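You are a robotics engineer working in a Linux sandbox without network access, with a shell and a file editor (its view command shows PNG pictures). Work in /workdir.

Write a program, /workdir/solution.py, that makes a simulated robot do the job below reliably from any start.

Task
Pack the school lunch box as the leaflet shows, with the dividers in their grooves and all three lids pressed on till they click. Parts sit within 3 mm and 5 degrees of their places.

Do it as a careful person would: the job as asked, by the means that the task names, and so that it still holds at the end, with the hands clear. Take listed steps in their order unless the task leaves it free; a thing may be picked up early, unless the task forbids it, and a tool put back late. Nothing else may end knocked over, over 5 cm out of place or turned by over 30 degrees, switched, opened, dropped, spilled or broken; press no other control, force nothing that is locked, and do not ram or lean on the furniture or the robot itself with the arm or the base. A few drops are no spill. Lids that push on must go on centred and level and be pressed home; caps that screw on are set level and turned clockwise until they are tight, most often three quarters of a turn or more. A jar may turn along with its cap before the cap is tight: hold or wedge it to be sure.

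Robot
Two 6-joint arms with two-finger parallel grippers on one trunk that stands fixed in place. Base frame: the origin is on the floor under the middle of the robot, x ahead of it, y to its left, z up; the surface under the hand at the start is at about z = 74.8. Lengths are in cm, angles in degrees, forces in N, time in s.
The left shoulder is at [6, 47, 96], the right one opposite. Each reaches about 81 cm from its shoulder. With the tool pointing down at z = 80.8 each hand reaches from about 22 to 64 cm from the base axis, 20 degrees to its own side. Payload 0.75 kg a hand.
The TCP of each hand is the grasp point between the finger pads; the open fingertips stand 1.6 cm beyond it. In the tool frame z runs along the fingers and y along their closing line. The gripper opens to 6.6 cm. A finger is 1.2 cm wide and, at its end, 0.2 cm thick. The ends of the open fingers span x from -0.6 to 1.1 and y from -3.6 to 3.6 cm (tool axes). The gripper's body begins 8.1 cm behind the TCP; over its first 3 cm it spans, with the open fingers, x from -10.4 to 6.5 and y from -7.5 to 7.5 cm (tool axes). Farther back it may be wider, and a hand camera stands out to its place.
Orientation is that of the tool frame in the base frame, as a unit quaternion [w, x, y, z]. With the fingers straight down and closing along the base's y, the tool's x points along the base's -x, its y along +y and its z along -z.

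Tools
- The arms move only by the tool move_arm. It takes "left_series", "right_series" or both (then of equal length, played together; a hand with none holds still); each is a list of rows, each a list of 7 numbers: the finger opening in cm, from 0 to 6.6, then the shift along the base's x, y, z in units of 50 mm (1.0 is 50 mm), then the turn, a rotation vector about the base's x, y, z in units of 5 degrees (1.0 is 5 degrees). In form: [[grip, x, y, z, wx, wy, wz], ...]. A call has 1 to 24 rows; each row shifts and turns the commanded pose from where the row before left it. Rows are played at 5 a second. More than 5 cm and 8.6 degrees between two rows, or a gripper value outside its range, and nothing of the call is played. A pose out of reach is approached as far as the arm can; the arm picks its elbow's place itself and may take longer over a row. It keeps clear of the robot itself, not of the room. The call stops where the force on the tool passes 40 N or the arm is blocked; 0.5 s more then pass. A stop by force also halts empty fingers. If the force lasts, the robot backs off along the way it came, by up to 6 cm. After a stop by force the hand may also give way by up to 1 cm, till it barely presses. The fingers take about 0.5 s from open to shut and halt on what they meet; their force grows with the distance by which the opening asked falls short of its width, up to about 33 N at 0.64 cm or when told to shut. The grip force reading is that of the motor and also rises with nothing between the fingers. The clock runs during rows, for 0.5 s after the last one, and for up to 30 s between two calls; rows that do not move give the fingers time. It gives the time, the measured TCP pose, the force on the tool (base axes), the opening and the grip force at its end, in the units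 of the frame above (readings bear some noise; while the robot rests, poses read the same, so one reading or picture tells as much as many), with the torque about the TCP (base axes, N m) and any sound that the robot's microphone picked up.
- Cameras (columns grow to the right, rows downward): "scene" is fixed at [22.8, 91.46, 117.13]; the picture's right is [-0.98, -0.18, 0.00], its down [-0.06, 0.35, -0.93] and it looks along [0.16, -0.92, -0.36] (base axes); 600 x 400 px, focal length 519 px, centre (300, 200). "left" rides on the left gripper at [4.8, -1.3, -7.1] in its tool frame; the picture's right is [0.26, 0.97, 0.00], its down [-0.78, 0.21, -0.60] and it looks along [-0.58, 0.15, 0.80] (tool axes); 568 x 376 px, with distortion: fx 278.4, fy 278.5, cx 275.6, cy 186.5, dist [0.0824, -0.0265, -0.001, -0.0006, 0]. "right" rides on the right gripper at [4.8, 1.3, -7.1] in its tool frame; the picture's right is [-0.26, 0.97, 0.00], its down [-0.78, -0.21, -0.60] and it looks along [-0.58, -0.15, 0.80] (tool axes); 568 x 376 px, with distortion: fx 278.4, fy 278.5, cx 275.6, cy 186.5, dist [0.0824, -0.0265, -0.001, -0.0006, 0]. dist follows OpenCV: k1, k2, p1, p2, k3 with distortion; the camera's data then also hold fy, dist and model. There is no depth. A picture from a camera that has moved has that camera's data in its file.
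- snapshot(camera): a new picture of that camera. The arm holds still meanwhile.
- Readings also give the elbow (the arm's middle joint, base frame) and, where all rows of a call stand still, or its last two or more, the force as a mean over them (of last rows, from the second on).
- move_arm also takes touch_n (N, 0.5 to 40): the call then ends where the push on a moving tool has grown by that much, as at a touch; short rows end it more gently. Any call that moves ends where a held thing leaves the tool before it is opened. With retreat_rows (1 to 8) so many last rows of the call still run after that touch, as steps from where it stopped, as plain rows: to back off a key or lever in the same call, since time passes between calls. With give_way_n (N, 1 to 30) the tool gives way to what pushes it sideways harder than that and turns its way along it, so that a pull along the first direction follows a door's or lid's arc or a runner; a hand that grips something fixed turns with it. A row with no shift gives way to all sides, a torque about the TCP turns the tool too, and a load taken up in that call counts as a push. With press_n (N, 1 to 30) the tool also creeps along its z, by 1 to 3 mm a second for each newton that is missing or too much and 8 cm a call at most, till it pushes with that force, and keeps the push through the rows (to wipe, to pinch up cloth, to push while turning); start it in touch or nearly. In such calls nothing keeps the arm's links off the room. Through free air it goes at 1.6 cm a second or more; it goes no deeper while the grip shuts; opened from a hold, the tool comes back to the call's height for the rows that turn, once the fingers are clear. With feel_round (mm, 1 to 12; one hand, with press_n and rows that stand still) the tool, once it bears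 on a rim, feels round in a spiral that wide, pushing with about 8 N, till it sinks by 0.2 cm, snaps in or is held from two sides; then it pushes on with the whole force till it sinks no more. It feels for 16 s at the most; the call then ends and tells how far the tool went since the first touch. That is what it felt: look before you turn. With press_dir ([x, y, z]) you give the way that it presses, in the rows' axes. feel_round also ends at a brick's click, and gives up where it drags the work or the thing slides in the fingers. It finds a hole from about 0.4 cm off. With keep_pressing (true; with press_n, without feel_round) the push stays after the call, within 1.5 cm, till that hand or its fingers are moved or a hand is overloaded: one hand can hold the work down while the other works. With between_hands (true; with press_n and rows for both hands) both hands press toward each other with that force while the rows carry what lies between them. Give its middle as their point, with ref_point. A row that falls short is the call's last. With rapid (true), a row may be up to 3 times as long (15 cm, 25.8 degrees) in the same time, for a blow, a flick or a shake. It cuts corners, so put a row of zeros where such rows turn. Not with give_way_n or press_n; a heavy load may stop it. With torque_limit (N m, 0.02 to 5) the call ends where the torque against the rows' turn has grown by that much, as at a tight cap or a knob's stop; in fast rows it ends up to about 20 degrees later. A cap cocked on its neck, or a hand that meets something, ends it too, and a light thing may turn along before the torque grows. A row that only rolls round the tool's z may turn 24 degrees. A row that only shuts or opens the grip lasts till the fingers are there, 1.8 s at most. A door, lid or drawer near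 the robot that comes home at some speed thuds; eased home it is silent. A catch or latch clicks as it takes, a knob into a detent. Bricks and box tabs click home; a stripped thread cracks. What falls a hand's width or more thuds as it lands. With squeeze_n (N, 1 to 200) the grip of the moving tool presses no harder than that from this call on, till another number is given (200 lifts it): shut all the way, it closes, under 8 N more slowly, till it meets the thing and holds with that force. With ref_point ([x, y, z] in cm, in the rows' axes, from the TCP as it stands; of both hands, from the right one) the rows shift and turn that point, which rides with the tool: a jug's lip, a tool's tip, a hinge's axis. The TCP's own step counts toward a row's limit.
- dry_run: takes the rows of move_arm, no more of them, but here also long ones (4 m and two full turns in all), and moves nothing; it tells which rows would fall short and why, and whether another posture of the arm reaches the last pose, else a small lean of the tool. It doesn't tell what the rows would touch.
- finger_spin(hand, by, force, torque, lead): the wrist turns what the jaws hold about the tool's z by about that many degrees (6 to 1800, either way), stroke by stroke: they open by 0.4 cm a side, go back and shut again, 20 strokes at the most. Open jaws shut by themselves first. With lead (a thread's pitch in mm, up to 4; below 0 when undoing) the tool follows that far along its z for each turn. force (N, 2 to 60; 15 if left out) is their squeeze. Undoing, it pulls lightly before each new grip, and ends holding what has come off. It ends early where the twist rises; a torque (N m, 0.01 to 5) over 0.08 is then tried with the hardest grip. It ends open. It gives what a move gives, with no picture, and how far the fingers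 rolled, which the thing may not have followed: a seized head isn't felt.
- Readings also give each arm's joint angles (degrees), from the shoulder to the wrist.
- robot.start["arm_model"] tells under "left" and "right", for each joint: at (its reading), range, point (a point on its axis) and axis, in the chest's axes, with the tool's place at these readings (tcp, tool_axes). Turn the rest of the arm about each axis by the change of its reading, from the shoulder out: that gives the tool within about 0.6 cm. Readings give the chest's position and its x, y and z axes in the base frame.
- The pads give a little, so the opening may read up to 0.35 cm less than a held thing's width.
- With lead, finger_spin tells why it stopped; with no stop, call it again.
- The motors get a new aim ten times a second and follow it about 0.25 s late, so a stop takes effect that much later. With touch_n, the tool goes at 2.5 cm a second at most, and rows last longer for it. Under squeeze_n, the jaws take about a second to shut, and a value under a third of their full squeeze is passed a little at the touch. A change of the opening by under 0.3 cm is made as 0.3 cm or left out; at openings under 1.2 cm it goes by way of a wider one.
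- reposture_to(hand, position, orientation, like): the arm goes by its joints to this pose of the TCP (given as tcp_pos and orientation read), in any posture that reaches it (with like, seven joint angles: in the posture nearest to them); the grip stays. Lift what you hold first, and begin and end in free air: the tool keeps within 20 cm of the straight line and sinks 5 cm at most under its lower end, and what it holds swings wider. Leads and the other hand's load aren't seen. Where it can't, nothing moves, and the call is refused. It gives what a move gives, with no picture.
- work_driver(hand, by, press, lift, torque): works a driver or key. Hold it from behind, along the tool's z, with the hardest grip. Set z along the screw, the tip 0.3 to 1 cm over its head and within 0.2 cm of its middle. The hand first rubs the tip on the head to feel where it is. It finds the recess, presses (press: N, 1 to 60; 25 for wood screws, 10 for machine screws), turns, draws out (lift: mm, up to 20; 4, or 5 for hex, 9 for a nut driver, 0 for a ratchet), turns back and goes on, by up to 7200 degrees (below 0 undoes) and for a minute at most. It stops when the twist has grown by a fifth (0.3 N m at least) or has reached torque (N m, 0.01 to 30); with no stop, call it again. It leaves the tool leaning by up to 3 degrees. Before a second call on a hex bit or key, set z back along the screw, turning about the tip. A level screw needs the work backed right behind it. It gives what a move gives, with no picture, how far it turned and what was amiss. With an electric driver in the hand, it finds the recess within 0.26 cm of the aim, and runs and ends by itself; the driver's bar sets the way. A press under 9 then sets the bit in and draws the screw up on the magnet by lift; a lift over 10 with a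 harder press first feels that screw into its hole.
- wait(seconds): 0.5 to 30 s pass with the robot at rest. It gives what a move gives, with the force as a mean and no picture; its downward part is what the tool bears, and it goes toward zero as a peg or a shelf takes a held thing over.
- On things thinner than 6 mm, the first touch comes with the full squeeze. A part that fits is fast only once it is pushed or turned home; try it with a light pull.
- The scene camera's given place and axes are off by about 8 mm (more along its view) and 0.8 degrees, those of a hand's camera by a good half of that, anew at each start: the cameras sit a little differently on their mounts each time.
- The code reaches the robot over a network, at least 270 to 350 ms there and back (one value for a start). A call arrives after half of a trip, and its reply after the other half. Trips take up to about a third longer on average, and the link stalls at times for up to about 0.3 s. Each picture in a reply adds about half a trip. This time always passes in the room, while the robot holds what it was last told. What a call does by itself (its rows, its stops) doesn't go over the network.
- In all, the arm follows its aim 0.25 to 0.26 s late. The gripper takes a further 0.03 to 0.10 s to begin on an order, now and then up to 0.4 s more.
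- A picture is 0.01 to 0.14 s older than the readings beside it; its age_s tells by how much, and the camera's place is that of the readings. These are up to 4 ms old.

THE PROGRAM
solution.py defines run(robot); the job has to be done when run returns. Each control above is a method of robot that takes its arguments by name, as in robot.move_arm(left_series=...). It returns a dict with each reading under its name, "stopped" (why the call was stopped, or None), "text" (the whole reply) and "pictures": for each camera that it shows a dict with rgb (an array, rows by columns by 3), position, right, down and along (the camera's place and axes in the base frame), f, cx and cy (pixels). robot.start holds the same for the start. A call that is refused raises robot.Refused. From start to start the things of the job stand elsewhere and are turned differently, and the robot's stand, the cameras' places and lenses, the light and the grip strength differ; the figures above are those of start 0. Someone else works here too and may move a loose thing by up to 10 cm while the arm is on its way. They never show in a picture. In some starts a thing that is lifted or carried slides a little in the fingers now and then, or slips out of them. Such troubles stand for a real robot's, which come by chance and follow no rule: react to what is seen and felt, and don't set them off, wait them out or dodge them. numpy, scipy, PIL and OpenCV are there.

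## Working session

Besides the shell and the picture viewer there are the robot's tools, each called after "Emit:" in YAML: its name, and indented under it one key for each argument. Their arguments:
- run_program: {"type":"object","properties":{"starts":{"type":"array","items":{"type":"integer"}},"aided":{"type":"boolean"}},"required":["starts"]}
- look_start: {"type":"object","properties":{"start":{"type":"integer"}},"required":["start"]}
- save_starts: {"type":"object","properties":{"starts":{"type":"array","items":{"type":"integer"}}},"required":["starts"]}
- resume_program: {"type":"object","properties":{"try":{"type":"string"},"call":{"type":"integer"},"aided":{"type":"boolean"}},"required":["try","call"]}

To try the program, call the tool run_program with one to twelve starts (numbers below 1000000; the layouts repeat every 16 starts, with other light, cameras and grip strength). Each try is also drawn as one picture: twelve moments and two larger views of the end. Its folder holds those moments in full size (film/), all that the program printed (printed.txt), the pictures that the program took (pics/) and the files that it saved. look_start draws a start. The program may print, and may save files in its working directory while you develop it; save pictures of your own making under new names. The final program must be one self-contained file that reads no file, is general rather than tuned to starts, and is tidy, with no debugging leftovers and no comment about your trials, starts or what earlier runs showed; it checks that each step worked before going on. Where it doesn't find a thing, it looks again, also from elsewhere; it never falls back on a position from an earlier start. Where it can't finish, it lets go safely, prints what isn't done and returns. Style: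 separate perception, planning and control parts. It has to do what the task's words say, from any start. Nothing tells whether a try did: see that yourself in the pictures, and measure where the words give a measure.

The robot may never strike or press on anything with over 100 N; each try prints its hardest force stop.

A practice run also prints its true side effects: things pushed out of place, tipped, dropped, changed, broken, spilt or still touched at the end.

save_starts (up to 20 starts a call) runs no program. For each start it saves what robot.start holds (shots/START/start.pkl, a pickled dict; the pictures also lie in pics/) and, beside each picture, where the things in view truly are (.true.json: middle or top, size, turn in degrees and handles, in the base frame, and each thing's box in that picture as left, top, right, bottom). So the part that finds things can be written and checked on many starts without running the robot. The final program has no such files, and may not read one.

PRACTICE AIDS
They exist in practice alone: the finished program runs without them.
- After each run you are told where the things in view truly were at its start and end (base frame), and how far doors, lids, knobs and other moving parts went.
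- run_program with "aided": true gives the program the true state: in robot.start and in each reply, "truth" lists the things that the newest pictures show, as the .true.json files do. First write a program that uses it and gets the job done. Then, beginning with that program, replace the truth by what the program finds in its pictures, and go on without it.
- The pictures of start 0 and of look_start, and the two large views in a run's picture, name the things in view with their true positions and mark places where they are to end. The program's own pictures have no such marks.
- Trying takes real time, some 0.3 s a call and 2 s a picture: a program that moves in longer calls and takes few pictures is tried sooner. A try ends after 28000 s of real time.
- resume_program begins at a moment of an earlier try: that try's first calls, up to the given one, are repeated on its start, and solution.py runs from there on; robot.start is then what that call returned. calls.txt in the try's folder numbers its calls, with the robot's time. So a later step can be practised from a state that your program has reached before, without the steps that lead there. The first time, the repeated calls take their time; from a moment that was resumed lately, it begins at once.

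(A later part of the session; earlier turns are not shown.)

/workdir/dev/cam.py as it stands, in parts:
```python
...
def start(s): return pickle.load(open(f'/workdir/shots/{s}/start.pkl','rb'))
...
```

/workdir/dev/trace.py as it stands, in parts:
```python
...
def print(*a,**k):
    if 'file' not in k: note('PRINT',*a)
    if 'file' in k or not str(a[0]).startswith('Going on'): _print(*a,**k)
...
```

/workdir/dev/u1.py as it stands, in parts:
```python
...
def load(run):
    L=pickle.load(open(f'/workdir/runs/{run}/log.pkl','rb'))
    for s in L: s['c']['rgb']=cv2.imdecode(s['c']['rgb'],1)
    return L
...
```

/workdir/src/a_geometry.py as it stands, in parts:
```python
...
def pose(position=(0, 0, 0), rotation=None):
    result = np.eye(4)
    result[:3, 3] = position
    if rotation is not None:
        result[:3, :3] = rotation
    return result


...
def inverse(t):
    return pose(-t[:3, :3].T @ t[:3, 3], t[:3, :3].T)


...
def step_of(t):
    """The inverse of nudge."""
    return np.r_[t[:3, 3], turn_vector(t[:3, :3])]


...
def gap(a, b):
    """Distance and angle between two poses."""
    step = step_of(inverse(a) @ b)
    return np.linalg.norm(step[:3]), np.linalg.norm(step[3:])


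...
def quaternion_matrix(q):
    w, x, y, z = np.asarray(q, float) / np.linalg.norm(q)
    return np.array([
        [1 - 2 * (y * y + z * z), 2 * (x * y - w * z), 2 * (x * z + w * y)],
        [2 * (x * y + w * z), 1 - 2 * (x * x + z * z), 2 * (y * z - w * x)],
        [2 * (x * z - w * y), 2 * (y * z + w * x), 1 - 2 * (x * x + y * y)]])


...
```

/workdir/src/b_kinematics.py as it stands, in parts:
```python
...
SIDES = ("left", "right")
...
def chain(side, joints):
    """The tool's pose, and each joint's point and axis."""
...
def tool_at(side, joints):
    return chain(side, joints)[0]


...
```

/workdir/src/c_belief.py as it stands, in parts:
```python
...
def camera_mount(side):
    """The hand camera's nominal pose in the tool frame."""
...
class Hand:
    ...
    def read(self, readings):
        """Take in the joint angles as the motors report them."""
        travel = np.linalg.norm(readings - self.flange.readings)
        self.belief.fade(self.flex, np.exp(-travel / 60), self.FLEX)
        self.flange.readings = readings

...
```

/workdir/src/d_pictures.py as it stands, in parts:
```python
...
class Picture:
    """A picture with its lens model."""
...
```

```bash
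cd /workdir && cat > dev/a6.py <<'EOF'
import pickle, numpy as np
np.set_printoptions(precision=2, suppress=True, linewidth=200)
D=pickle.load(open('runs/013_start13/d.pkl','rb'))
q0=D[0]['cmd']; 
for i,d in enumerate(D):
    if d['tag']=='rest' or d['tag'] in('ramp1',) or (i%2==0 and d['tag'] in ('ramp0','ramp2','ramp4')):
        j=int(d['tag'][-1]) if d['tag']!='rest' else 1
        print(i,d['tag'],'%.2f'%(d['cmd'][j]-q0[j]),d['q']-D[0]['q'], (d['qc']-d['q']) if 'qc' in d else '')
print(D[0]['q']-q0,q0)
EOF
python3 dev/a6.py
```

```text
0 rest 0.00 [0. 0. 0. 0. 0. 0.] [ 0.29  0.54 -0.38  0.02 -0.23  0.24]
1 rest 0.00 [ 0.   -0.01  0.03 -0.    0.03  0.  ] [ 0.28  0.53 -0.36  0.02 -0.27  0.24]
2 rest 0.00 [ 0.   -0.01  0.03 -0.    0.03  0.  ] [ 0.28  0.51 -0.32  0.01 -0.28  0.23]
3 rest 0.00 [ 0.   -0.06  0.13  0.   -0.05  0.  ] [ 0.27  0.55 -0.4   0.01 -0.2   0.23]
4 ramp0 0.04 [-0.01 -0.08  0.14 -0.   -0.04  0.  ] 
6 ramp0 0.12 [ 0.03 -0.08  0.12 -0.09  0.01  0.  ] 
8 ramp0 0.20 [ 0.04 -0.1   0.12 -0.09  0.01  0.  ] 
10 ramp0 0.28 [ 0.13 -0.12  0.1  -0.09  0.01  0.1 ] [ 0.25  0.57 -0.4   0.03 -0.22  0.29]
12 ramp0 0.36 [ 0.23 -0.15  0.11 -0.19  0.03  0.2 ] 
14 ramp0 0.44 [ 0.23 -0.14  0.09 -0.19  0.01  0.1 ] 
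16 ramp0 0.52 [ 0.34 -0.18  0.04 -0.19  0.07  0.1 ] 
18 ramp0 0.52 [ 0.36 -0.18 -0.03 -0.18  0.09  0.1 ] 
20 ramp0 0.44 [ 0.37 -0.17 -0.1  -0.18  0.13  0.1 ] 
22 ramp0 0.36 [ 0.38 -0.16 -0.16 -0.18  0.16  0.1 ] 
24 ramp0 0.28 [ 0.37 -0.17 -0.16 -0.18  0.16  0.  ] [ 0.21  0.56 -0.35  0.08 -0.26  0.24]
26 ramp0 0.20 [ 0.35 -0.18 -0.15 -0.19  0.17 -0.1 ] 
28 ramp0 0.12 [ 0.35 -0.2  -0.09 -0.28  0.05  0.1 ] 
30 ramp0 0.04 [ 0.33 -0.21 -0.05 -0.29  0.05  0.1 ] 
32 ramp0 -0.04 [ 0.27 -0.21  0.09 -0.28 -0.    0.1 ] 
34 ramp0 -0.12 [ 0.1  -0.24  0.23 -0.3  -0.06  0.1 ] 
36 ramp0 -0.20 [ 0.07 -0.28  0.33 -0.28 -0.14  0.1 ] 
38 ramp0 -0.28 [-0.04 -0.26  0.35 -0.28 -0.13  0.  ] [ 0.25  0.56 -0.42  0.03 -0.23  0.28]
40 ramp0 -0.36 [-0.13 -0.32  0.43 -0.28 -0.17 -0.1 ] 
42 ramp0 -0.44 [-0.15 -0.33  0.42 -0.39 -0.17  0.1 ] 
44 ramp0 -0.52 [-0.19 -0.34  0.44 -0.4  -0.15  0.2 ] 
46 ramp0 -0.52 [-0.2  -0.34  0.33 -0.37 -0.16  0.2 ] 
48 ramp0 -0.44 [-0.22 -0.34  0.27 -0.38 -0.13  0.2 ] 
50 ramp0 -0.36 [-0.24 -0.33  0.2  -0.38 -0.08  0.3 ] 
52 ramp0 -0.28 [-0.26 -0.36  0.06 -0.09  0.07  0.3 ] [ 0.26  0.57 -0.44  0.   -0.19  0.2 ]
54 ramp0 -0.20 [-0.26 -0.34 -0.01 -0.09  0.11  0.3 ] 
56 ramp0 -0.12 [-0.19 -0.31 -0.03 -0.1   0.08  0.3 ] 
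58 ramp0 -0.04 [-0.19 -0.32 -0.02 -0.09  0.09  0.  ] 
60 ramp1 0.12 [-0.17 -0.34  0.03 -0.09  0.04  0.  ] 
61 ramp1 0.24 [-0.13 -0.4   0.09 -0.08 -0.19  0.  ] 
62 ramp1 0.36 [-0.11 -0.32  0.03 -0.07  0.03  0.  ] 
63 ramp1 0.48 [-0.1  -0.32  0.07 -0.1  -0.04  0.  ] 
64 ramp1 0.60 [-0.09 -0.32  0.11 -0.1  -0.08  0.  ] 
65 ramp1 0.72 [-0.08 -0.31  0.13 -0.09 -0.27  0.  ] 
66 ramp1 0.84 [-0.06 -0.29  0.21 -0.09 -0.39  0.  ] [ 0.22  0.55 -0.39  0.02 -0.17  0.2 ]
67 ramp1 0.96 [-0.05 -0.29  0.45  0.01 -0.12  0.  ] 
68 ramp1 1.08 [-0.06 -0.14  0.4   0.01 -0.18  0.  ] 
69 ramp1 1.20 [-0.07 -0.12  0.38  0.11 -0.21  0.  ] 
70 ramp1 1.32 [-0.09 -0.09  0.38  0.11 -0.32 -0.1 ] 
71 ramp1 1.44 [-0.06 -0.03  0.39 -0.09 -0.3  -0.1 ] 
72 ramp1 1.56 [-0.05  0.03  0.41 -0.09 -0.26 -0.1 ] 
73 ramp1 1.68 [-0.06  0.31  0.43  0.11 -0.34 -0.1 ] [ 0.24  0.61 -0.45  0.07 -0.18  0.29]
74 ramp1 1.80 [-0.07  0.38  0.34  0.11 -0.26 -0.1 ] 
75 ramp1 1.92 [-0.07  0.37  0.42  0.11 -0.37 -0.1 ] 
76 ramp1 2.04 [-0.09  0.46  0.4   0.2  -0.48 -0.1 ] 
77 ramp1 2.16 [-0.11  0.93  0.28  0.1  -0.08 -0.1 ] 
78 ramp1 2.28 [-0.08  0.94  0.29  0.01 -0.19 -0.1 ] 
79 ramp1 2.40 [-0.08  0.97  0.29  0.01 -0.2  -0.1 ] 
80 ramp1 2.28 [-0.05  0.97  0.55  0.01 -0.44 -0.1 ] 
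81 ramp1 2.16 [-0.05  0.99  0.55  0.01 -0.45 -0.1 ] 
82 ramp1 2.04 [-0.04  1.    0.45  0.02 -0.26 -0.1 ] 
83 ramp1 1.92 [-0.05  1.02  0.33  0.02 -0.05 -0.1 ] 
84 ramp1 1.80 [-0.07  1.02  0.05  0.01  0.17 -0.1 ] 
85 ramp1 1.68 [-0.06  1.03  0.02 -0.09  0.15  0.  ] [ 0.25  0.58 -0.37  0.22 -0.34  0.27]
86 ramp1 1.56 [-0.06  1.04  0.05  0.11  0.06  0.  ] 
87 ramp1 1.44 [-0.07  1.04  0.04  0.11  0.05  0.  ] 
88 ramp1 1.32 [-0.07  1.05  0.21  0.11 -0.07  0.  ] 
89 ramp1 1.20 [-0.07  1.05  0.23  0.11 -0.06  0.  ] 
90 ramp1 1.08 [-0.08  1.03  0.25  0.11  0.07  0.  ] 
91 ramp1 0.96 [-0.06  1.04  0.14  0.01  0.06  0.  ] 
92 ramp1 0.84 [-0.05  1.    0.22 -0.08 -0.18  0.  ] [ 0.23  0.57 -0.42  0.06 -0.22  0.25]
93 ramp1 0.72 [-0.05  0.99  0.14 -0.09 -0.06  0.  ] 
94 ramp1 0.60 [-0.04  0.99  0.11 -0.08  0.01  0.  ] 
95 ramp1 0.48 [-0.04  0.99  0.04 -0.08  0.13  0.  ] 
96 ramp1 0.36 [-0.03  0.97  0.19 -0.08 -0.29  0.  ] 
97 ramp1 0.24 [-0.03  0.94  0.21 -0.08 -0.31  0.  ] 
98 ramp1 0.12 [-0.04  0.91  0.21 -0.08 -0.19  0.  ] 
99 ramp1 0.00 [-0.03  0.85  0.25 -0.08 -0.14  0.  ] [ 0.21  0.52 -0.41  0.06 -0.17  0.22]
100 ramp1 -0.12 [-0.03  0.79  0.25 -0.08 -0.05  0.  ] 
101 ramp1 -0.24 [-0.01  0.74  0.19 -0.07  0.02  0.  ] 
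102 ramp1 -0.36 [-0.    0.71  0.04 -0.07  0.33  0.1 ] 
103 ramp1 -0.48 [-0.    0.64  0.   -0.1  -0.07  0.1 ] 
104 ramp1 -0.60 [ 0.04  0.56  0.05 -0.19 -0.15  0.1 ] 
105 ramp1 -0.72 [ 0.05  0.5   0.11 -0.18 -0.19  0.1 ] 
106 ramp1 -0.84 [ 0.08  0.44  0.1  -0.18  0.03  0.1 ] [ 0.19  0.52 -0.49  0.1  -0.1   0.19]
107 ramp1 -0.96 [ 0.04  0.39 -0.11  0.11  0.2   0.  ] 
108 ramp1 -1.08 [ 0.01  0.18 -0.05  0.21 -0.14 -0.1 ] 
109 ramp1 -1.20 [ 0.01  0.04  0.14  0.21 -0.23 -0.1 ] 
110 ramp1 -1.32 [-0.   -0.02  0.16  0.2  -0.14 -0.1 ] 
111 ramp1 -1.44 [-0.   -0.12  0.1   0.2   0.01 -0.1 ] 
112 ramp1 -1.56 [-0.01 -0.28  0.12  0.23 -0.09 -0.1 ] 
113 ramp1 -1.68 [-0.02 -0.48  0.09  0.22 -0.12 -0.1 ] [ 0.26  0.53 -0.39 -0.01 -0.15  0.31]
114 ramp1 -1.80 [-0.03 -0.54  0.09  0.22  0.01 -0.1 ] 
115 ramp1 -1.92 [-0.03 -0.99  0.3   0.22 -0.2  -0.1 ] 
116 ramp1 -2.04 [-0.01 -1.04  0.3   0.13 -0.18 -0.1 ] 
117 ramp1 -2.16 [-0.02 -1.09  0.34  0.12 -0.07 -0.1 ] 
118 ramp1 -2.28 [-0.03 -1.11  0.25  0.12  0.14 -0.1 ] 
119 ramp1 -2.40 [-0.01 -1.29  0.27  0.13 -0.02 -0.1 ] 
120 ramp1 -2.28 [-0.03 -1.43  0.26  0.12 -0.02 -0.1 ] 
121 ramp1 -2.16 [-0.04 -1.46  0.28  0.12 -0.19 -0.1 ] 
122 ramp1 -2.04 [-0.01 -1.48  0.19 -0.07 -0.11 -0.1 ] 
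123 ramp1 -1.92 [-0.01 -1.49  0.16 -0.08 -0.06 -0.1 ] 
124 ramp1 -1.80 [-0.01 -1.5   0.14 -0.07 -0.07 -0.1 ] 
125 ramp1 -1.68 [-0.03 -1.53  0.14 -0.08 -0.25 -0.1 ] [ 0.22  0.52 -0.36  0.07 -0.24  0.25]
126 ramp1 -1.56 [-0.02 -1.57  0.19 -0.07 -0.18 -0.1 ] 
127 ramp1 -1.44 [-0.02 -1.58  0.19 -0.07 -0.17 -0.1 ] 
128 ramp1 -1.32 [-0.02 -1.58  0.26 -0.08 -0.16 -0.1 ] 
129 ramp1 -1.20 [-0.02 -1.6   0.5  -0.08 -0.4  -0.1 ] 
130 ramp1 -1.08 [-0.02 -1.61  0.52 -0.08 -0.38 -0.1 ] 
131 ramp1 -0.96 [-0.01 -1.61  0.54 -0.07 -0.46 -0.1 ] 
132 ramp1 -0.84 [-0.01 -1.63  0.29 -0.07  0.01 -0.1 ] [ 0.25  0.53 -0.38  0.04 -0.22  0.27]
133 ramp1 -0.72 [-0.02 -1.61  0.23 -0.08  0.03 -0.1 ] 
134 ramp1 -0.60 [-0.02 -1.6   0.21 -0.07  0.01 -0.1 ] 
135 ramp1 -0.48 [-0.02 -1.6   0.21 -0.08 -0.15 -0.1 ] 
136 ramp1 -0.36 [-0.02 -1.59  0.23 -0.08 -0.33 -0.1 ] 
137 ramp1 -0.24 [ 0.   -1.54  0.4   0.13 -0.28 -0.1 ] 
138 ramp1 -0.12 [-0.01 -1.44  0.44  0.13 -0.25 -0.1 ] 
139 ramp1 0.00 [ 0.   -1.32  0.38  0.03 -0.22 -0.1 ] [ 0.19  0.6  -0.43  0.05 -0.23  0.22]
140 ramp2 0.08 [-0.   -1.3   0.35  0.03 -0.21 -0.1 ] 
142 ramp2 0.24 [-0.01 -1.23  0.45  0.03 -0.35 -0.1 ] 
144 ramp2 0.40 [ 0.01 -1.19  0.51  0.13 -0.29 -0.1 ] 
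146 ramp2 0.56 [ 0.   -1.13  0.71  0.03 -0.27 -0.1 ] [ 0.23  0.52 -0.34  0.05 -0.22  0.27]
148 ramp2 0.72 [-0.02 -1.17  0.93 -0.08 -0.34 -0.1 ] 
150 ramp2 0.88 [ 0.02 -1.13  1.22 -0.09 -0.37 -0.1 ] 
152 ramp2 1.04 [ 0.02 -1.12  1.6  -0.09 -0.49 -0.1 ] 
154 ramp2 1.20 [ 0.03 -1.08  1.73 -0.09 -0.54 -0.1 ] 
156 ramp2 1.20 [ 0.01 -1.06  1.48 -0.29 -0.09  0.  ] 
158 ramp2 1.04 [ 0.04 -1.02  1.39 -0.29 -0.1   0.  ] 
160 ramp2 0.88 [ 0.07 -0.96  1.01 -0.28  0.04  0.  ] 
162 ramp2 0.72 [ 0.08 -0.95  0.99 -0.28  0.02  0.  ] 
164 ramp2 0.56 [ 0.08 -0.91  0.65  0.02 -0.16 -0.1 ] [ 0.23  0.61 -0.47  0.09 -0.28  0.23]
166 ramp2 0.40 [ 0.04 -0.9   0.73  0.11 -0.28 -0.1 ] 
168 ramp2 0.24 [ 0.03 -0.89  0.69  0.11 -0.17 -0.1 ] 
170 ramp2 0.08 [ 0.01 -0.88  0.63  0.1  -0.05 -0.1 ] 
172 ramp2 -0.08 [-0.01 -0.82  0.52  0.13 -0.17 -0.2 ] 
174 ramp2 -0.24 [-0.02 -0.86  0.27  0.12 -0.12 -0.2 ] 
176 ramp2 -0.40 [-0.03 -0.81 -0.02  0.12  0.09 -0.2 ] 
178 ramp2 -0.56 [-0.04 -0.83 -0.05  0.12 -0.14 -0.2 ] [ 0.26  0.59 -0.48  0.   -0.19  0.29]
180 ramp2 -0.72 [-0.03 -0.79 -0.38  0.12 -0.09 -0.2 ] 
182 ramp2 -0.88 [-0.03 -0.74 -0.5   0.12 -0.18 -0.2 ] 
184 ramp2 -1.04 [-0.03 -0.75 -0.47  0.12 -0.25 -0.2 ] 
186 ramp2 -1.20 [-0.04 -0.74 -0.54  0.12 -0.24 -0.2 ] 
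188 ramp2 -1.20 [-0.07 -0.74 -0.6   0.11 -0.28 -0.2 ] 
190 ramp2 -1.04 [-0.06 -0.72 -0.62  0.11 -0.41 -0.2 ] 
192 ramp2 -0.88 [-0.07 -0.72 -0.6   0.11 -0.29 -0.2 ] 
194 ramp2 -0.72 [-0.03 -0.73 -0.54  0.12 -0.24 -0.2 ] 
196 ramp2 -0.56 [-0.02 -0.7  -0.46  0.12 -0.27 -0.2 ] [ 0.22  0.56 -0.43 -0.03 -0.21  0.29]
198 ramp2 -0.40 [-0.02 -0.69  0.23  0.12 -0.48 -0.2 ] 
200 ramp2 -0.24 [-0.04 -0.68  0.25  0.12 -0.17 -0.2 ] 
202 ramp2 -0.08 [-0.04 -0.68  0.2   0.12 -0.17 -0.2 ] 
204 ramp4 0.08 [-0.04 -0.67  0.22  0.12 -0.16 -0.2 ] 
206 ramp4 0.24 [-0.04 -0.66  0.27  0.12 -0.1  -0.2 ] 
208 ramp4 0.40 [-0.04 -0.65  0.23  0.12 -0.05 -0.2 ] 
210 ramp4 0.56 [-0.03 -0.67  0.29  0.12 -0.08 -0.2 ] [ 0.22  0.56 -0.41  0.08 -0.14  0.26]
212 ramp4 0.72 [-0.06 -0.66  0.35  0.21 -0.03 -0.2 ] 
214 ramp4 0.88 [-0.02 -0.65  0.04 -0.07  0.86 -0.1 ] 
216 ramp4 1.04 [-0.   -0.64  0.06 -0.07  0.87 -0.1 ] 
218 ramp4 1.04 [ 0.   -0.63  0.05 -0.07  0.86 -0.1 ] 
220 ramp4 0.88 [ 0.01 -0.6  -0.07 -0.07  1.07 -0.1 ] 
222 ramp4 0.72 [-0.01 -0.54 -0.38  0.03  0.93 -0.1 ] 
224 ramp4 0.56 [-0.01 -0.56 -0.27  0.03  0.75 -0.1 ] [ 0.24  0.62 -0.47 -0.02 -0.16  0.29]
226 ramp4 0.40 [-0.03 -0.52 -0.27  0.02  0.74 -0.1 ] 
228 ramp4 0.24 [-0.01 -0.51 -0.08 -0.    0.22 -0.1 ] 
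230 ramp4 0.08 [-0.02 -0.53  0.03  0.02  0.14 -0.1 ] 
232 ramp4 -0.08 [ 0.02 -0.53  0.04  0.    0.15 -0.1 ] 
234 ramp4 -0.24 [ 0.02 -0.5   0.07  0.   -0.14 -0.1 ] 
236 ramp4 -0.40 [ 0.02 -0.5   0.07  0.   -0.14 -0.1 ] 
238 ramp4 -0.56 [ 0.02 -0.49  0.06  0.   -0.25 -0.1 ] [ 0.21  0.54 -0.36  0.01 -0.26  0.22]
240 ramp4 -0.72 [ 0.03 -0.48  0.06  0.01 -0.26 -0.1 ] 
242 ramp4 -0.88 [ 0.01 -0.51  0.31  0.2  -0.99 -0.3 ] 
244 ramp4 -1.04 [-0.02 -0.54  0.42  0.22 -1.06 -0.3 ] 
246 ramp4 -1.04 [-0.01 -0.52  0.48  0.23 -1.11 -0.3 ] 
248 ramp4 -0.88 [-0.02 -0.53  0.51  0.22 -1.08 -0.3 ] 
250 ramp4 -0.72 [-0.03 -0.55  0.57  0.22 -1.12 -0.3 ] 
252 ramp4 -0.56 [-0.06 -0.52  0.34 -0.09 -0.66 -0.2 ] [ 0.23  0.55 -0.4   0.01 -0.21  0.2 ]
254 ramp4 -0.40 [-0.01 -0.53  0.31 -0.17 -0.68 -0.2 ] 
256 ramp4 -0.24 [ 0.   -0.52  0.42 -0.17 -0.68 -0.2 ] 
258 ramp4 -0.08 [-0.06 -0.57  0.52  0.21 -0.65 -0.4 ] 
[ 0.01  1.88 -0.07 -0.05  0.23  0.05] [-55.06  35.18  68.29   7.24  60.91 -28.05]
```

```bash
cd /workdir && ls shots | head -40 && cat > dev/a7.py <<'EOF'
import pickle, glob, numpy as np
exec(open('src/a_geometry.py').read()+open('src/b_kinematics.py').read()+open('src/c_belief.py').read()+open('src/d_pictures.py').read())
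np.set_printoptions(precision=2, suppress=True, linewidth=200)
for f in sorted(glob.glob('shots/*/start.pkl'),key=lambda f:int(f.split('/')[1]))[:18]:
    s=pickle.load(open(f,'rb'))
    out=[f.split('/')[1]]
    for side in SIDES:
        T=pose(s[side+'_tcp_pos'],quaternion_matrix(s[side+'_orientation']))
        p=s['pictures'][side]; G=Picture(p).given
        out+= [step_of(inverse(camera_mount(side))@inverse(T)@G)]
    print(*out, s['chest position'], np.array(s['chest axes'])[0])
EOF
python3 dev/a7.py
```

```text
0
1
10
11
12
13
14
15
2
3
4
5
6
7
8
9
0 [ 0.08  0.1   0.06  0.09 -0.01 -0.01] [ 0.04 -0.03  0.06  0.11  0.01 -0.05] [0.01, -0.01, 96.01] [ 1. -0.  0.]
1 [ 0.09  0.05  0.01 -0.09 -0.11  0.01] [ 0.02 -0.05  0.   -0.09 -0.05 -0.05] [-0.01, -0.01, 95.99] [ 1. -0.  0.]
2 [-0.07  0.06 -0.01  0.01 -0.06  0.08] [-0.01  0.02  0.07  0.04 -0.13  0.04] [0.01, -0.0, 95.99] [1. 0. 0.]
3 [ 0.1   0.04 -0.03  0.11 -0.    0.01] [-0.02 -0.04 -0.01 -0.03 -0.06 -0.05] [0.0, 0.01, 95.99] [ 1. -0.  0.]
4 [-0.04  0.06  0.    0.07  0.05  0.03] [-0.02 -0.02  0.1   0.02  0.01 -0.1 ] [0.01, 0.0, 96.01] [ 1. -0.  0.]
5 [ 0.12 -0.   -0.02 -0.01 -0.08 -0.06] [-0.03 -0.09  0.07 -0.05 -0.08 -0.16] [-0.0, 0.0, 96.0] [ 1. -0.  0.]
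6 [ 0.04 -0.04 -0.05 -0.02 -0.04 -0.01] [-0.08 -0.06  0.05 -0.02 -0.02 -0.08] [0.01, -0.02, 95.99] [ 1. -0.  0.]
7 [ 0.08  0.07  0.06 -0.14  0.15 -0.03] [ 0.03 -0.06  0.04 -0.07  0.17 -0.08] [-0.0, 0.0, 96.01] [ 1. -0.  0.]
8 [-0.06  0.03  0.01 -0.09 -0.06  0.03] [-0.    0.01  0.09  0.03 -0.1   0.03] [0.0, 0.0, 95.99] [ 1. -0.  0.]
9 [ 0.05 -0.05 -0.06 -0.04  0.04  0.07] [-0.05 -0.07  0.02 -0.16 -0.01 -0.05] [0.01, 0.0, 96.0] [ 1. -0.  0.]
10 [-0.05  0.08  0.01 -0.02  0.03 -0.06] [-0.03 -0.    0.04 -0.07  0.04 -0.08] [-0.01, 0.01, 96.0] [1. 0. 0.]
11 [-0.03  0.08  0.03 -0.05  0.11  0.04] [-0.02  0.03  0.05  0.07  0.12  0.04] [0.01, -0.01, 96.0] [ 1. -0.  0.]
12 [-0.06  0.08  0.03 -0.08  0.01  0.08] [-0.01  0.01  0.06 -0.05  0.01  0.1 ] [-0.01, -0.01, 96.0] [1. 0. 0.]
13 [ 0.1  -0.05  0.46 -0.18  0.02  0.16] [-0.05 -0.1   0.04  0.04  0.04  0.04] [-0.0, -0.0, 96.01] [ 1. -0.  0.]
14 [ 0.09  0.09  0.04  0.02 -0.2  -0.05] [ 0.04 -0.02  0.03  0.01 -0.18 -0.11] [-0.01, -0.0, 96.01] [1. 0. 0.]
15 [ 0.11  0.03 -0.01 -0.04  0.04  0.03] [-0.02 -0.06  0.03 -0.09  0.11  0.01] [-0.01, 0.01, 96.0] [ 1. -0.  0.]
```

```bash
cd /workdir && cat > dev/a8.py <<'EOF'
import pickle, glob, numpy as np
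exec(open('src/a_geometry.py').read()+open('src/b_kinematics.py').read()+open('src/c_belief.py').read()+open('src/d_pictures.py').read())
np.set_printoptions(precision=3, suppress=True, linewidth=200)
D=pickle.load(open('runs/013_start13/d.pkl','rb'))
A=[];B=[]
for d in D:
    T=pose(d['tcp'],quaternion_matrix(d['ori']))
    raw=np.array(d['raw'])[[0,1,3,4,5,6]]*[-1,1,1,-1,1,-1]
    B.append(step_of(inverse(tool_at('left',raw))@T))
    if 'cam' in d:
        c=d['cam']; u,_,vt=np.linalg.svd(np.stack([c['right'],c['down'],c['along']],1)); G=pose(c['position'],u@vt)
        A.append(np.r_[step_of(inverse(camera_mount('left'))@inverse(T)@G),step_of(inverse(camera_mount('left'))@inverse(tool_at('left',raw))@G)])
print(np.mean(A,0),np.std(A,0)); print(np.mean(B,0),np.std(B,0))
print(D[0]['cam'],D[0]['tcp'],D[0]['ori'],D[0]['raw'])
for d in D[:4]: print(d['cam']['position'],d['cam']['along'],d['tcp'],d['raw'])
s=pickle.load(open('shots/13/start.pkl','rb')); print(s.keys()); print(s['text'][:1500]); print({k:v for k,v in s['pictures']['left'].items() if k!='rgb'})
EOF
python3 dev/a8.py
```

```text
[ 0.085 -0.041  0.417 -0.005  0.006  0.14   0.103 -0.036  0.367 -0.041  0.023  0.092] [0.018 0.017 0.02  0.055 0.061 0.035 0.026 0.032 0.026 0.049 0.033 0.041]
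[ 0.018  0.016 -0.05  -0.003 -0.048 -0.045] [0.025 0.032 0.031 0.062 0.062 0.06 ]
{'position': array([34.25,  4.02, 94.38]), 'right': array([ 0.265,  0.962, -0.068]), 'down': array([ 0.617, -0.115,  0.778]), 'along': array([ 0.741, -0.248, -0.624])} [40.18, 1.91, 89.12] [0.127, 0.254, 0.958, -0.036] [55.0, 37.1, 0.0, 68.2, -7.2, 61.1, 28.0]
[34.25  4.02 94.38] [ 0.741 -0.248 -0.624] [40.18, 1.91, 89.12] [55.0, 37.1, 0.0, 68.2, -7.2, 61.1, 28.0]
[34.24  4.03 94.37] [ 0.741 -0.248 -0.624] [40.17, 1.93, 89.11] [55.0, 37.1, 0.0, 68.2, -7.2, 61.1, 28.0]
[34.23  4.04 94.37] [ 0.741 -0.248 -0.624] [40.17, 1.93, 89.11] [55.0, 37.1, 0.0, 68.2, -7.2, 61.1, 28.0]
[34.22  4.04 94.37] [ 0.741 -0.248 -0.625] [40.16, 1.94, 89.11] [55.0, 37.1, 0.0, 68.3, -7.2, 61.0, 28.0]
dict_keys(['stopped', 'text', 't', 'left_tcp_pos', 'left_orientation', 'left_ft_force', 'left_torque', 'left_gripper_width', 'left_finger_force', 'left_joint angles', 'left_elbow', 'right_tcp_pos', 'right_orientation', 'right_ft_force', 'right_torque', 'right_gripper_width', 'right_finger_force', 'right_joint angles', 'right_elbow', 'chest position', 'chest axes', 'pictures', 'arm_model'])
t: 0.0
left_tcp_pos: [33.22, 12.47, 104.52]
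left_orientation: [-0.004, 0.0, 1.0, 0.004]
left_ft_force: [-0.2, -0.8, 0.0]
left_torque: [0.0, 0.0, 0.01]
left_gripper_width: 6.61
left_finger_force: 0.1
left_joint angles: [51.8, 16.5, 0.0, 70.8, 0.0, 93.4, 51.7]
left_elbow: [14.81, 35.82, 123.08]
right_tcp_pos: [35.67, -21.82, 107.34]
right_orientation: [-0.004, 0.0, 1.0, -0.002]
right_ft_force: [-0.1, -0.9, -0.2]
right_torque: [-0.03, 0.05, 0.0]
right_gripper_width: 6.61
right_finger_force: 0.0
right_joint angles: [40.3, 6.3, 0.0, 79.7, 0.2, 94.7, 40.2]
right_elbow: [12.99, -41.1, 125.19]
chest position: [-0.0, -0.0, 96.01]
chest axes: [[1.0, -0.0002, 0.0], [0.0002, 1.0, 0.0], [0.0, 0.0, 1.0]]
{'position': array([ 28.67,  11.27, 111.2 ]), 'right': array([-0.255,  0.967,  0.012]), 'down': array([0.78 , 0.198, 0.594]), 'along': array([ 0.572,  0.161, -0.804]), 'f': 278.4, 'cx': 275.6, 'cy': 186.5, 'fy': 278.5, 'dist': array([ 0.082, -0.026, -0.001, -0.001,  0.   ]), 'model': 'radial', 'age_s': 0.031}
```

```bash
cd /workdir && grep -h "fingers True" runs/011_start*/notes.txt | head -20; grep -h "offsets" runs/011_start*/notes.txt; cat runs/011_start13/printed.txt | head; ls runs runs/011_start13
```

```text
   7    26  fingers True [ 0.23 -0.19 -0.16  0.28  0.14 -0.14]
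  13    50  fingers True [ 0.1  -0.09 -0.28  0.33 -0.36 -0.27]
   7    26  fingers True [-0.24 -0.2  -0.63  0.43 -0.29  0.08]
  13    49  fingers True [ 0.64  0.31  0.3  -0.1  -0.63 -0.61]
   7    24  fingers True [ 0.14 -0.43  0.52  0.26  0.46 -0.31]
  13    47  fingers True [-0.33 -0.18 -0.16 -0.2  -0.29 -0.07]
   7    26  fingers True [ 0.11 -0.04  0.58 -0.    0.06  0.  ]
  12    46  fingers True [-0.06  0.21  0.19 -0.08 -0.06  0.18]
   7    25  fingers True [ 0.12 -0.3  -1.2   0.33  0.28 -0.13]
  13    50  fingers True [-0.25 -0.37 -0.19  0.15 -0.28  0.2 ]
   7    27  fingers True [ 0.27  0.2  -0.54  0.23  0.91  0.4 ]
  13    50  fingers True [-0.16 -0.26  0.97 -0.11  0.1  -0.46]
   7    26  fingers True [ 0.05  0.33 -0.05  0.16  0.48  0.14]
  13    52  fingers True [ 0.1  -0.04 -0.34  0.03 -0.04  0.13]
   7    27  fingers True [-0.01 -0.17 -0.86  0.15  0.43 -0.15]
  13    52  fingers True [-0.01  0.09  0.16  0.23  0.06  0.15]
   8    30 offsets [-0.06 -0.24 -0.07 -1.23 -1.03 -3.16] true [46.2, 3.8] 0 est [46.37  3.74] -0.9
  14    56 offsets [-0.61 -0.18  0.57  1.36 -0.89 -0.81] true [46.2, 3.8] 0 est [46.51  3.89] -0.4
   8    30 offsets [-0.08  0.04 -0.58  0.08 -0.37  0.5 ] true [46.2, 13.8] 0 est [47.09 13.8 ] 0.8
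  14    53 offsets [-0.49 -0.39  0.28  2.3  -3.19 -0.89] true [46.2, 13.8] 0 est [46.91 14.16] 1.1
   8    27 offsets [-0.51 -0.05  0.09  2.43  0.01  0.77] true [51.2, -6.2] 0 est [51.54 -5.74] 0.1
  14    51 offsets [ 1.43  0.31 -0.62 -2.21 -1.26 -4.26] true [51.2, -6.2] 0 est [51.47 -5.99] -0.0
   8    31 offsets [ 0.35  0.04 -0.28 -0.25  0.37 -3.13] true [56.2, 8.8] 0 est [56.53  9.04] 0.6
  13    49 offsets [ 0.82  0.11 -0.28 -0.99 -2.46 -1.3 ] true [56.2, 8.8] 0 est [56.64  9.13] 0.8
   8    30 offsets [ 0.08 -0.04 -0.46  1.45  1.02 -0.52] true [46.2, 8.8] 0 est [46.65  8.88] 2.1
  14    54 offsets [ 1.22  0.18 -0.05 -3.95  0.11 -0.15] true [46.2, 8.8] 0 est [46.13  8.48] 0.8
   8    30 offsets [ 0.2  -0.37  0.5  -3.95 -0.22  1.39] true [46.2, -6.2] 0 est [45.19 -7.07] -1.6
  14    54 offsets [ 0.95  0.12 -0.33 -2.65 -0.28  0.5 ] true [46.2, -6.2] 0 est [46.31 -6.45] -0.3
   8    31 offsets [-0.65  0.04  0.32  3.23  0.85 -0.17] true [51.2, 3.8] 0 est [50.87  4.25] -0.3
  14    56 offsets [ 0.47 -0.26  0.09  1.63 -2.97 -0.97] true [51.2, 3.8] 0 est [51.32  4.59] 0.6
   8    31 offsets [ 0.8   0.05  0.01 -0.23 -0.22  7.5 ] true [46.2, -6.2] 0 est [46.89 -6.05] 0.4
  14    56 offsets [-1.68 -0.1  -0.51  4.31  0.74 -1.41] true [46.2, -6.2] 0 est [46.5  -6.32] -0.1
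Going on after a mishap: the short divider missed its grooves.
Going on after a mishap: the short divider missed its grooves.
Going on after a mishap: the box lid isn't where it should be.
Going on after a mishap: the box lid isn't to be seen.
Going on after a mishap: the box lid isn't to be seen.
Going on after a mishap: the box lid isn't to be seen.
Going on after a mishap: the box lid isn't to be seen.
Going on after a mishap: the box lid isn't to be seen.
Going on after a mishap: the box lid isn't to be seen.
Going on after a mishap: the box lid isn't to be seen.
runs:
002_start1
003_start0
004_start1
005_start0
006_start0
006_start4
006_start9
007_start14
007_start4
007_start6
008_start5
009_start21
009_start5
010_start5
011_start0
011_start1
011_start10
011_start12
011_start13
011_start15
011_start2
011_start9
012_start1
012_start10
012_start13
013_start13

runs/011_start13:
calls.txt
film
film.png
log.pkl
notes.txt
pics
printed.txt
solution.py
```

```bash
cd /workdir && cat dev/x5.py dev/c1.py; ls runs/012_start*; cat > dev/a9.py <<'EOF'
import pickle, glob, sys, numpy as np
exec(open('src/a_geometry.py').read()+open('src/b_kinematics.py').read())
np.set_printoptions(precision=2, suppress=True, linewidth=200)
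for f in sys.argv[1:]:
    M=pickle.load(open(f'runs/{f}/moves.pkl','rb'))
    for side in SIDES:
        for name,lo,hi in (('tiny',0,.6),('small',.6,3),('big',3,200)):
            E=[];J=[]
            for m in M:
                if m['side']!=side or not m['free'] or m['stopped']: continue
                a,b,c=[tool_at(side,m[k]) for k in ('start','target','end')]
                d=gap(a,b)[0]
                if lo<=d<hi: E.append((c-b)[:3,3]); J.append(m['end']-m['target'])
            if E: print(f,side,name,len(E),'rms',np.sqrt(np.mean(np.square(E),0)),'max',np.abs(E).max(0),'joints',np.sqrt(np.mean(np.square(J),0)))
EOF
python3 dev/a9.py 012_start1 012_start10 012_start13
```

```text
def _run(robot):
    sc=Scene([]); M=Mover(robot,sc); rng=np.random.default_rng(1)
    for arm in M.arms.values(): M.park(arm)
    for side,sign in (('left',1),('right',-1)):
        arm=M.arms[side]
        for (x,y,lean) in [(33,30,0),(36,10,0),(40,2,15),(41,-6,35),(55,25,20)]:
            T=pose((x,y*sign,89),leaning(-30*sign*(lean>0),lean))
            if posture_cost(side,T,4)>6: note('skip',side,x,y); continue
            M.travel(arm,shifted(T,Z*4))
            for d,pace in [((0,0,0),1),((0,0,2),.7),((0,0,0),.7),((.3,0,0),.5),((.3,.3,0),.5),((0,.3,0),.5),((0,0,0),.5),((0,0,.3),.5),((.1,.1,0),.5),((0,0,0),.5),((0,0,-2),.7),((-.15,.1,-2),.5),((0,0,-2.5),.4),((0,0,1),.7)]:
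                M.go(arm,shifted(T,np.array(d,float)),pace)
                if d==(0,0,1):
                    q=arm.hand.flange.readings.copy(); arm.play([arm.command]*10); note('creep',arm.hand.flange.readings-q)
        M.park(arm)
exec(open('/workdir/dev/an.py').read())
M=pickle.load(open(f'/workdir/runs/{sys.argv[1]}/moves.pkl','rb')); a,b=int(sys.argv[2]),int(sys.argv[3])
for m in M[a:b]:
    want=m['target']-m['start']; got=m['end']-m['start']; c=m['commands']
    e=(tool_at(m['side'],m['end'])-tool_at(m['side'],m['target']))[:3,3]
    print(m['side'][0],'q%3.0f,%3.0f'%tuple(m['end'][1:3]),'e',e,'|',' '.join('[%5.2f %5.2f c%5.2f]'%(want[j],got[j],c[-2][j]-m['end'][j]) for j in (0,1,2,4)))
runs/012_start1:
calls.txt
film
film.png
log.pkl
moves.pkl
notes.txt
pics
printed.txt
solution.py

runs/012_start10:
calls.txt
film
film.png
log.pkl
moves.pkl
notes.txt
pics
printed.txt
solution.py

runs/012_start13:
calls.txt
film
film.png
log.pkl
moves.pkl
notes.txt
pics
printed.txt
solution.py
012_start1 left tiny 45 rms [0.06 0.06 0.16] max [0.13 0.11 0.49] joints [0.06 0.17 0.13 0.11 0.23 0.15]
012_start1 left small 15 rms [0.06 0.06 0.28] max [0.1  0.14 0.68] joints [0.06 0.33 0.15 0.17 0.18 0.22]
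012_start1 left big 17 rms [0.07 0.06 0.19] max [0.14 0.1  0.38] joints [0.06 0.25 0.16 0.12 0.21 0.16]
012_start1 right tiny 41 rms [0.05 0.07 0.17] max [0.12 0.19 0.38] joints [0.09 0.19 0.15 0.15 0.17 0.19]
012_start1 right small 19 rms [0.07 0.08 0.25] max [0.15 0.16 0.53] joints [0.05 0.25 0.16 0.16 0.18 0.17]
012_start1 right big 17 rms [0.08 0.05 0.22] max [0.13 0.14 0.45] joints [0.07 0.27 0.24 0.18 0.21 0.23]
012_start10 left tiny 45 rms [0.06 0.06 0.17] max [0.17 0.17 0.49] joints [0.06 0.16 0.16 0.13 0.23 0.15]
012_start10 left small 15 rms [0.05 0.07 0.2 ] max [0.09 0.12 0.39] joints [0.05 0.18 0.16 0.1  0.16 0.16]
012_start10 left big 17 rms [0.09 0.08 0.22] max [0.19 0.19 0.41] joints [0.09 0.3  0.31 0.18 0.21 0.2 ]
012_start10 right tiny 40 rms [0.04 0.06 0.16] max [0.09 0.15 0.47] joints [0.07 0.19 0.12 0.18 0.19 0.23]
012_start10 right small 20 rms [0.07 0.05 0.24] max [0.18 0.1  0.6 ] joints [0.07 0.26 0.15 0.14 0.19 0.21]
012_start10 right big 17 rms [0.1  0.06 0.19] max [0.19 0.13 0.41] joints [0.08 0.28 0.22 0.13 0.17 0.18]
012_start13 left tiny 44 rms [0.07 0.08 0.18] max [0.19 0.2  0.39] joints [0.08 0.18 0.21 0.16 0.17 0.2 ]
012_start13 left small 16 rms [0.07 0.1  0.26] max [0.14 0.22 0.6 ] joints [0.08 0.28 0.22 0.11 0.18 0.18]
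012_start13 left big 17 rms [0.1  0.09 0.26] max [0.21 0.18 0.49] joints [0.12 0.34 0.28 0.14 0.17 0.2 ]
012_start13 right tiny 42 rms [0.06 0.07 0.15] max [0.15 0.17 0.39] joints [0.09 0.21 0.2  0.13 0.17 0.2 ]
012_start13 right small 18 rms [0.08 0.06 0.3 ] max [0.17 0.15 0.69] joints [0.07 0.37 0.24 0.14 0.21 0.19]
012_start13 right big 17 rms [0.08 0.06 0.17] max [0.17 0.18 0.38] joints [0.13 0.25 0.24 0.09 0.24 0.17]
```

```bash
cd /workdir && cat > dev/a10.py <<'EOF'
import pickle, glob, sys, numpy as np
exec(open('src/a_geometry.py').read()+open('src/b_kinematics.py').read())
np.set_printoptions(precision=2, suppress=True, linewidth=200)
for f in sys.argv[1:]:
    M=pickle.load(open(f'runs/{f}/moves.pkl','rb'))
    for side in SIDES:
      for j in (1,2):
        A=[];y=[];w=[]
        for m in M:
            if m['side']!=side or not m['free'] or m['stopped']: continue
            c=m['commands']; s=np.sign(c[-2][j]-c[-1][j]); got=m['end'][j]-m['start'][j]
            if abs(c[-2][j]-c[-1][j])<.05 or abs(got)<.25: continue
            q=m['end']; _,p,_=chain(side,q); T=tool_at(side,q)
            com=lambda pt:np.hypot(*(pt-p[0])[:2])/50
            load=com(p[3]+T[:3,2]*8)-(com(p[2]) if j==2 else 0)
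            A.append([1,load-.8,s,s*(load-.8),s*(abs(got)<1)]); y.append(q[j]-c[-2][j])
        A=np.array(A);y=np.array(y); x=np.linalg.lstsq(A,y,rcond=None)[0]; r=y-A@x
        x2=np.linalg.lstsq(A[:,:3],y,rcond=None)[0]
        print(f,side,j,len(y),x,'res %.2f'%r.std(),'simple %.2f'%(y-A[:,:3]@x2).std(),'load',A[:,1].min().round(2),A[:,1].max().round(2))
EOF
python3 dev/a10.py 012_start1 012_start10 012_start13; python3 dev/c1.py 012_start13 20 50
```

```text
012_start1 left 1 49 [ 1.13  1.76 -0.97 -0.92 -0.01] res 0.10 simple 0.21 load -0.33 0.35
012_start1 left 2 67 [ 0.31  0.35 -0.35 -0.07  0.02] res 0.14 simple 0.14 load -0.45 -0.13
012_start1 right 1 53 [ 1.43  1.98 -0.96 -0.91  0.03] res 0.08 simple 0.20 load -0.33 0.36
012_start1 right 2 65 [-0.32 -1.74 -0.46 -0.06 -0.  ] res 0.17 simple 0.17 load -0.45 -0.13
012_start10 left 1 56 [ 1.51  1.43 -0.94 -0.79 -0.  ] res 0.13 simple 0.21 load -0.33 0.35
012_start10 left 2 64 [-0.04 -1.26 -0.38  0.    0.06] res 0.16 simple 0.17 load -0.45 -0.13
012_start10 right 1 59 [ 1.07  1.82 -1.08 -0.9   0.06] res 0.11 simple 0.20 load -0.32 0.36
012_start10 right 2 66 [ 0.02 -1.03 -0.38  0.23  0.03] res 0.13 simple 0.13 load -0.45 -0.13
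012_start13 left 1 48 [ 1.31  1.57 -1.13 -0.89  0.15] res 0.13 simple 0.23 load -0.32 0.35
012_start13 left 2 66 [ 0.06 -0.97 -0.21  0.76  0.08] res 0.20 simple 0.21 load -0.44 -0.13
012_start13 right 1 56 [ 1.16  1.52 -1.01 -0.89  0.02] res 0.14 simple 0.22 load -0.32 0.36
012_start13 right 2 65 [ 0.27  0.07 -0.24  0.22 -0.02] res 0.20 simple 0.20 load -0.45 -0.13
l q 28, 82 e [ 0.01 -0.07  0.13] | [ 0.01 -0.03 c-0.01] [ 0.52  0.47 c-0.53] [ 1.95  1.78 c 0.21] [-3.10 -3.00 c-0.33]
l q 29, 81 e [-0.   -0.08  0.18] | [ 0.32  0.30 c 0.17] [ 0.41  0.28 c-0.43] [-0.43 -0.57 c-0.57] [ 0.14  0.23 c 0.18]
l q 29, 82 e [ 0.03  0.03 -0.19] | [ 0.25  0.34 c 0.07] [-0.30 -0.09 c-2.74] [ 0.88  0.91 c 0.12] [-0.39 -0.50 c-0.18]
l q 28, 83 e [-0.01  0.05 -0.1 ] | [-0.37 -0.30 c-0.33] [-0.56 -0.47 c-2.70] [ 0.56  0.61 c 0.10] [-0.13 -0.11 c-0.28]
l q 28, 82 e [ 0.03 -0.06  0.17] | [-0.29 -0.35 c-0.23] [ 0.34  0.20 c-0.45] [-0.77 -0.89 c-0.56] [ 0.27  0.31 c 0.23]
l q 28, 82 e [ 0.01 -0.05 -0.01] | [ 0.05  0.02 c 0.15] [-0.07 -0.02 c-1.63] [-0.14 -0.22 c-0.57] [ 0.43  0.39 c 0.29]
l q 28, 82 e [-0.1   0.03  0.03] | [ 0.20  0.17 c 0.16] [ 0.13  0.03 c-0.45] [ 0.38  0.48 c 0.07] [-0.45 -0.33 c-0.38]
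l q 28, 82 e [-0.03 -0.11  0.13] | [-0.14 -0.29 c-0.11] [ 0.12  0.03 c-0.41] [-0.15 -0.25 c-0.54] [-0.10 -0.11 c-0.03]
l q 30, 84 e [-0.03 -0.02  0.03] | [ 0.15  0.14 c 0.19] [ 1.58  1.42 c-0.34] [ 1.68  1.90 c-0.06] [-3.06 -3.33 c-0.03]
l q 30, 84 e [-0.09  0.   -0.13] | [-0.06 -0.11 c-0.16] [-0.14 -0.01 c-2.65] [ 0.31  0.36 c 0.04] [ 0.05  0.08 c 0.03]
l q 30, 84 e [ 0.09 -0.12  0.13] | [ 0.11  0.07 c 0.23] [ 0.58  0.59 c-0.50] [-0.23 -0.52 c-0.39] [-0.55 -0.51 c-0.24]
l q 28, 81 e [-0.07  0.02 -0.41] | [ 0.04 -0.00 c 0.06] [-2.57 -2.16 c-2.95] [-2.53 -2.40 c-0.72] [ 5.34  5.19 c 0.46]
l q 35, 64 e [-0.01 -0.06  0.33] | [-4.15 -4.21 c-0.13] [ 6.79  6.61 c-0.57] [-17.12 -17.40 c-0.36] [-3.50 -3.25 c-0.42]
l q 36, 69 e [0.01 0.14 0.15] | [ 0.06  0.18 c 0.10] [ 2.16  1.82 c-0.29] [ 4.62  4.94 c-0.04] [-6.52 -6.54 c-0.28]
l q 36, 67 e [-0.14  0.12 -0.44] | [-0.13 -0.19 c-0.14] [-0.75 -0.48 c-2.81] [-2.31 -2.03 c-0.88] [ 3.08  3.17 c 0.16]
l q 37, 68 e [ 0.11 -0.02  0.1 ] | [ 0.07  0.12 c 0.15] [ 0.82  1.00 c-0.73] [ 1.71  1.19 c 0.54] [-3.15 -2.71 c-0.76]
l q 37, 68 e [ 0.09 -0.16  0.15] | [ 0.22  0.16 c 0.24] [ 0.19  0.20 c-0.65] [-0.13 -0.37 c-0.30] [-0.18 -0.38 c-0.24]
l q 37, 69 e [ 0.04 -0.03 -0.31] | [ 0.25  0.27 c 0.18] [-0.54 -0.10 c-3.21] [ 1.18  0.97 c 0.50] [-0.24 -0.24 c-0.38]
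l q 36, 70 e [-0.1   0.06 -0.16] | [-0.29 -0.31 c-0.17] [-0.81 -0.81 c-2.92] [ 0.87  1.15 c 0.07] [-0.25 -0.34 c-0.29]
l q 37, 69 e [-0.07  0.02  0.26] | [-0.18 -0.19 c-0.17] [ 0.53  0.19 c-0.43] [-1.22 -1.13 c-0.57] [ 0.52  0.68 c 0.03]
l q 37, 69 e [-0.07  0.02 -0.05] | [ 0.01  0.00 c 0.02] [ 0.16  0.01 c-0.50] [-0.36  0.00 c-0.87] [ 0.29 -0.00 c 0.43]
l q 37, 69 e [-0.02 -0.03  0.17] | [ 0.17  0.17 c 0.20] [ 0.27  0.00 c-0.33] [ 0.01  0.19 c-0.41] [-0.21 -0.41 c-0.12]
l q 37, 69 e [-0.07 -0.12  0.32] | [-0.16 -0.28 c-0.06] [ 0.32  0.07 c-0.27] [-0.27 -0.42 c-0.47] [ 0.26  0.40 c 0.14]
l q 38, 71 e [0.08 0.22 0.15] | [ 0.12  0.34 c 0.01] [ 1.55  1.16 c-0.09] [ 1.81  2.21 c-0.21] [-3.07 -3.12 c-0.25]
l q 38, 71 e [-0.11  0.05 -0.13] | [-0.29 -0.35 c-0.13] [ 0.04 -0.02 c-1.37] [ 0.22  0.59 c-0.31] [-0.22 -0.42 c-0.08]
l q 39, 71 e [ 0.05 -0.05  0.13] | [ 0.13  0.17 c 0.15] [ 0.76  0.81 c-0.38] [-0.63 -0.97 c-0.44] [-0.24  0.04 c-0.51]
l q 37, 68 e [ 0.01 -0.09 -0.48] | [-0.04 -0.08 c 0.03] [-2.27 -1.61 c-3.18] [-2.63 -2.90 c-0.41] [ 4.88  4.81 c 0.30]
l q 40, 60 e [-0.07 -0.06  0.3 ] | [-6.85 -6.88 c-0.16] [ 3.55  3.30 c-0.42] [-7.39 -7.50 c-0.48] [-11.37 -11.26 c-0.39]
l q 43, 64 e [-0.01  0.07  0.06] | [ 0.03  0.05 c-0.01] [ 2.53  2.41 c-0.38] [ 3.78  3.85 c 0.11] [-5.54 -5.38 c-0.49]
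l q 42, 63 e [-0.03  0.1  -0.53] | [-0.02  0.04 c-0.05] [-1.13 -0.83 c-2.97] [-1.72 -1.39 c-0.88] [ 2.48  2.25 c 0.37]
```

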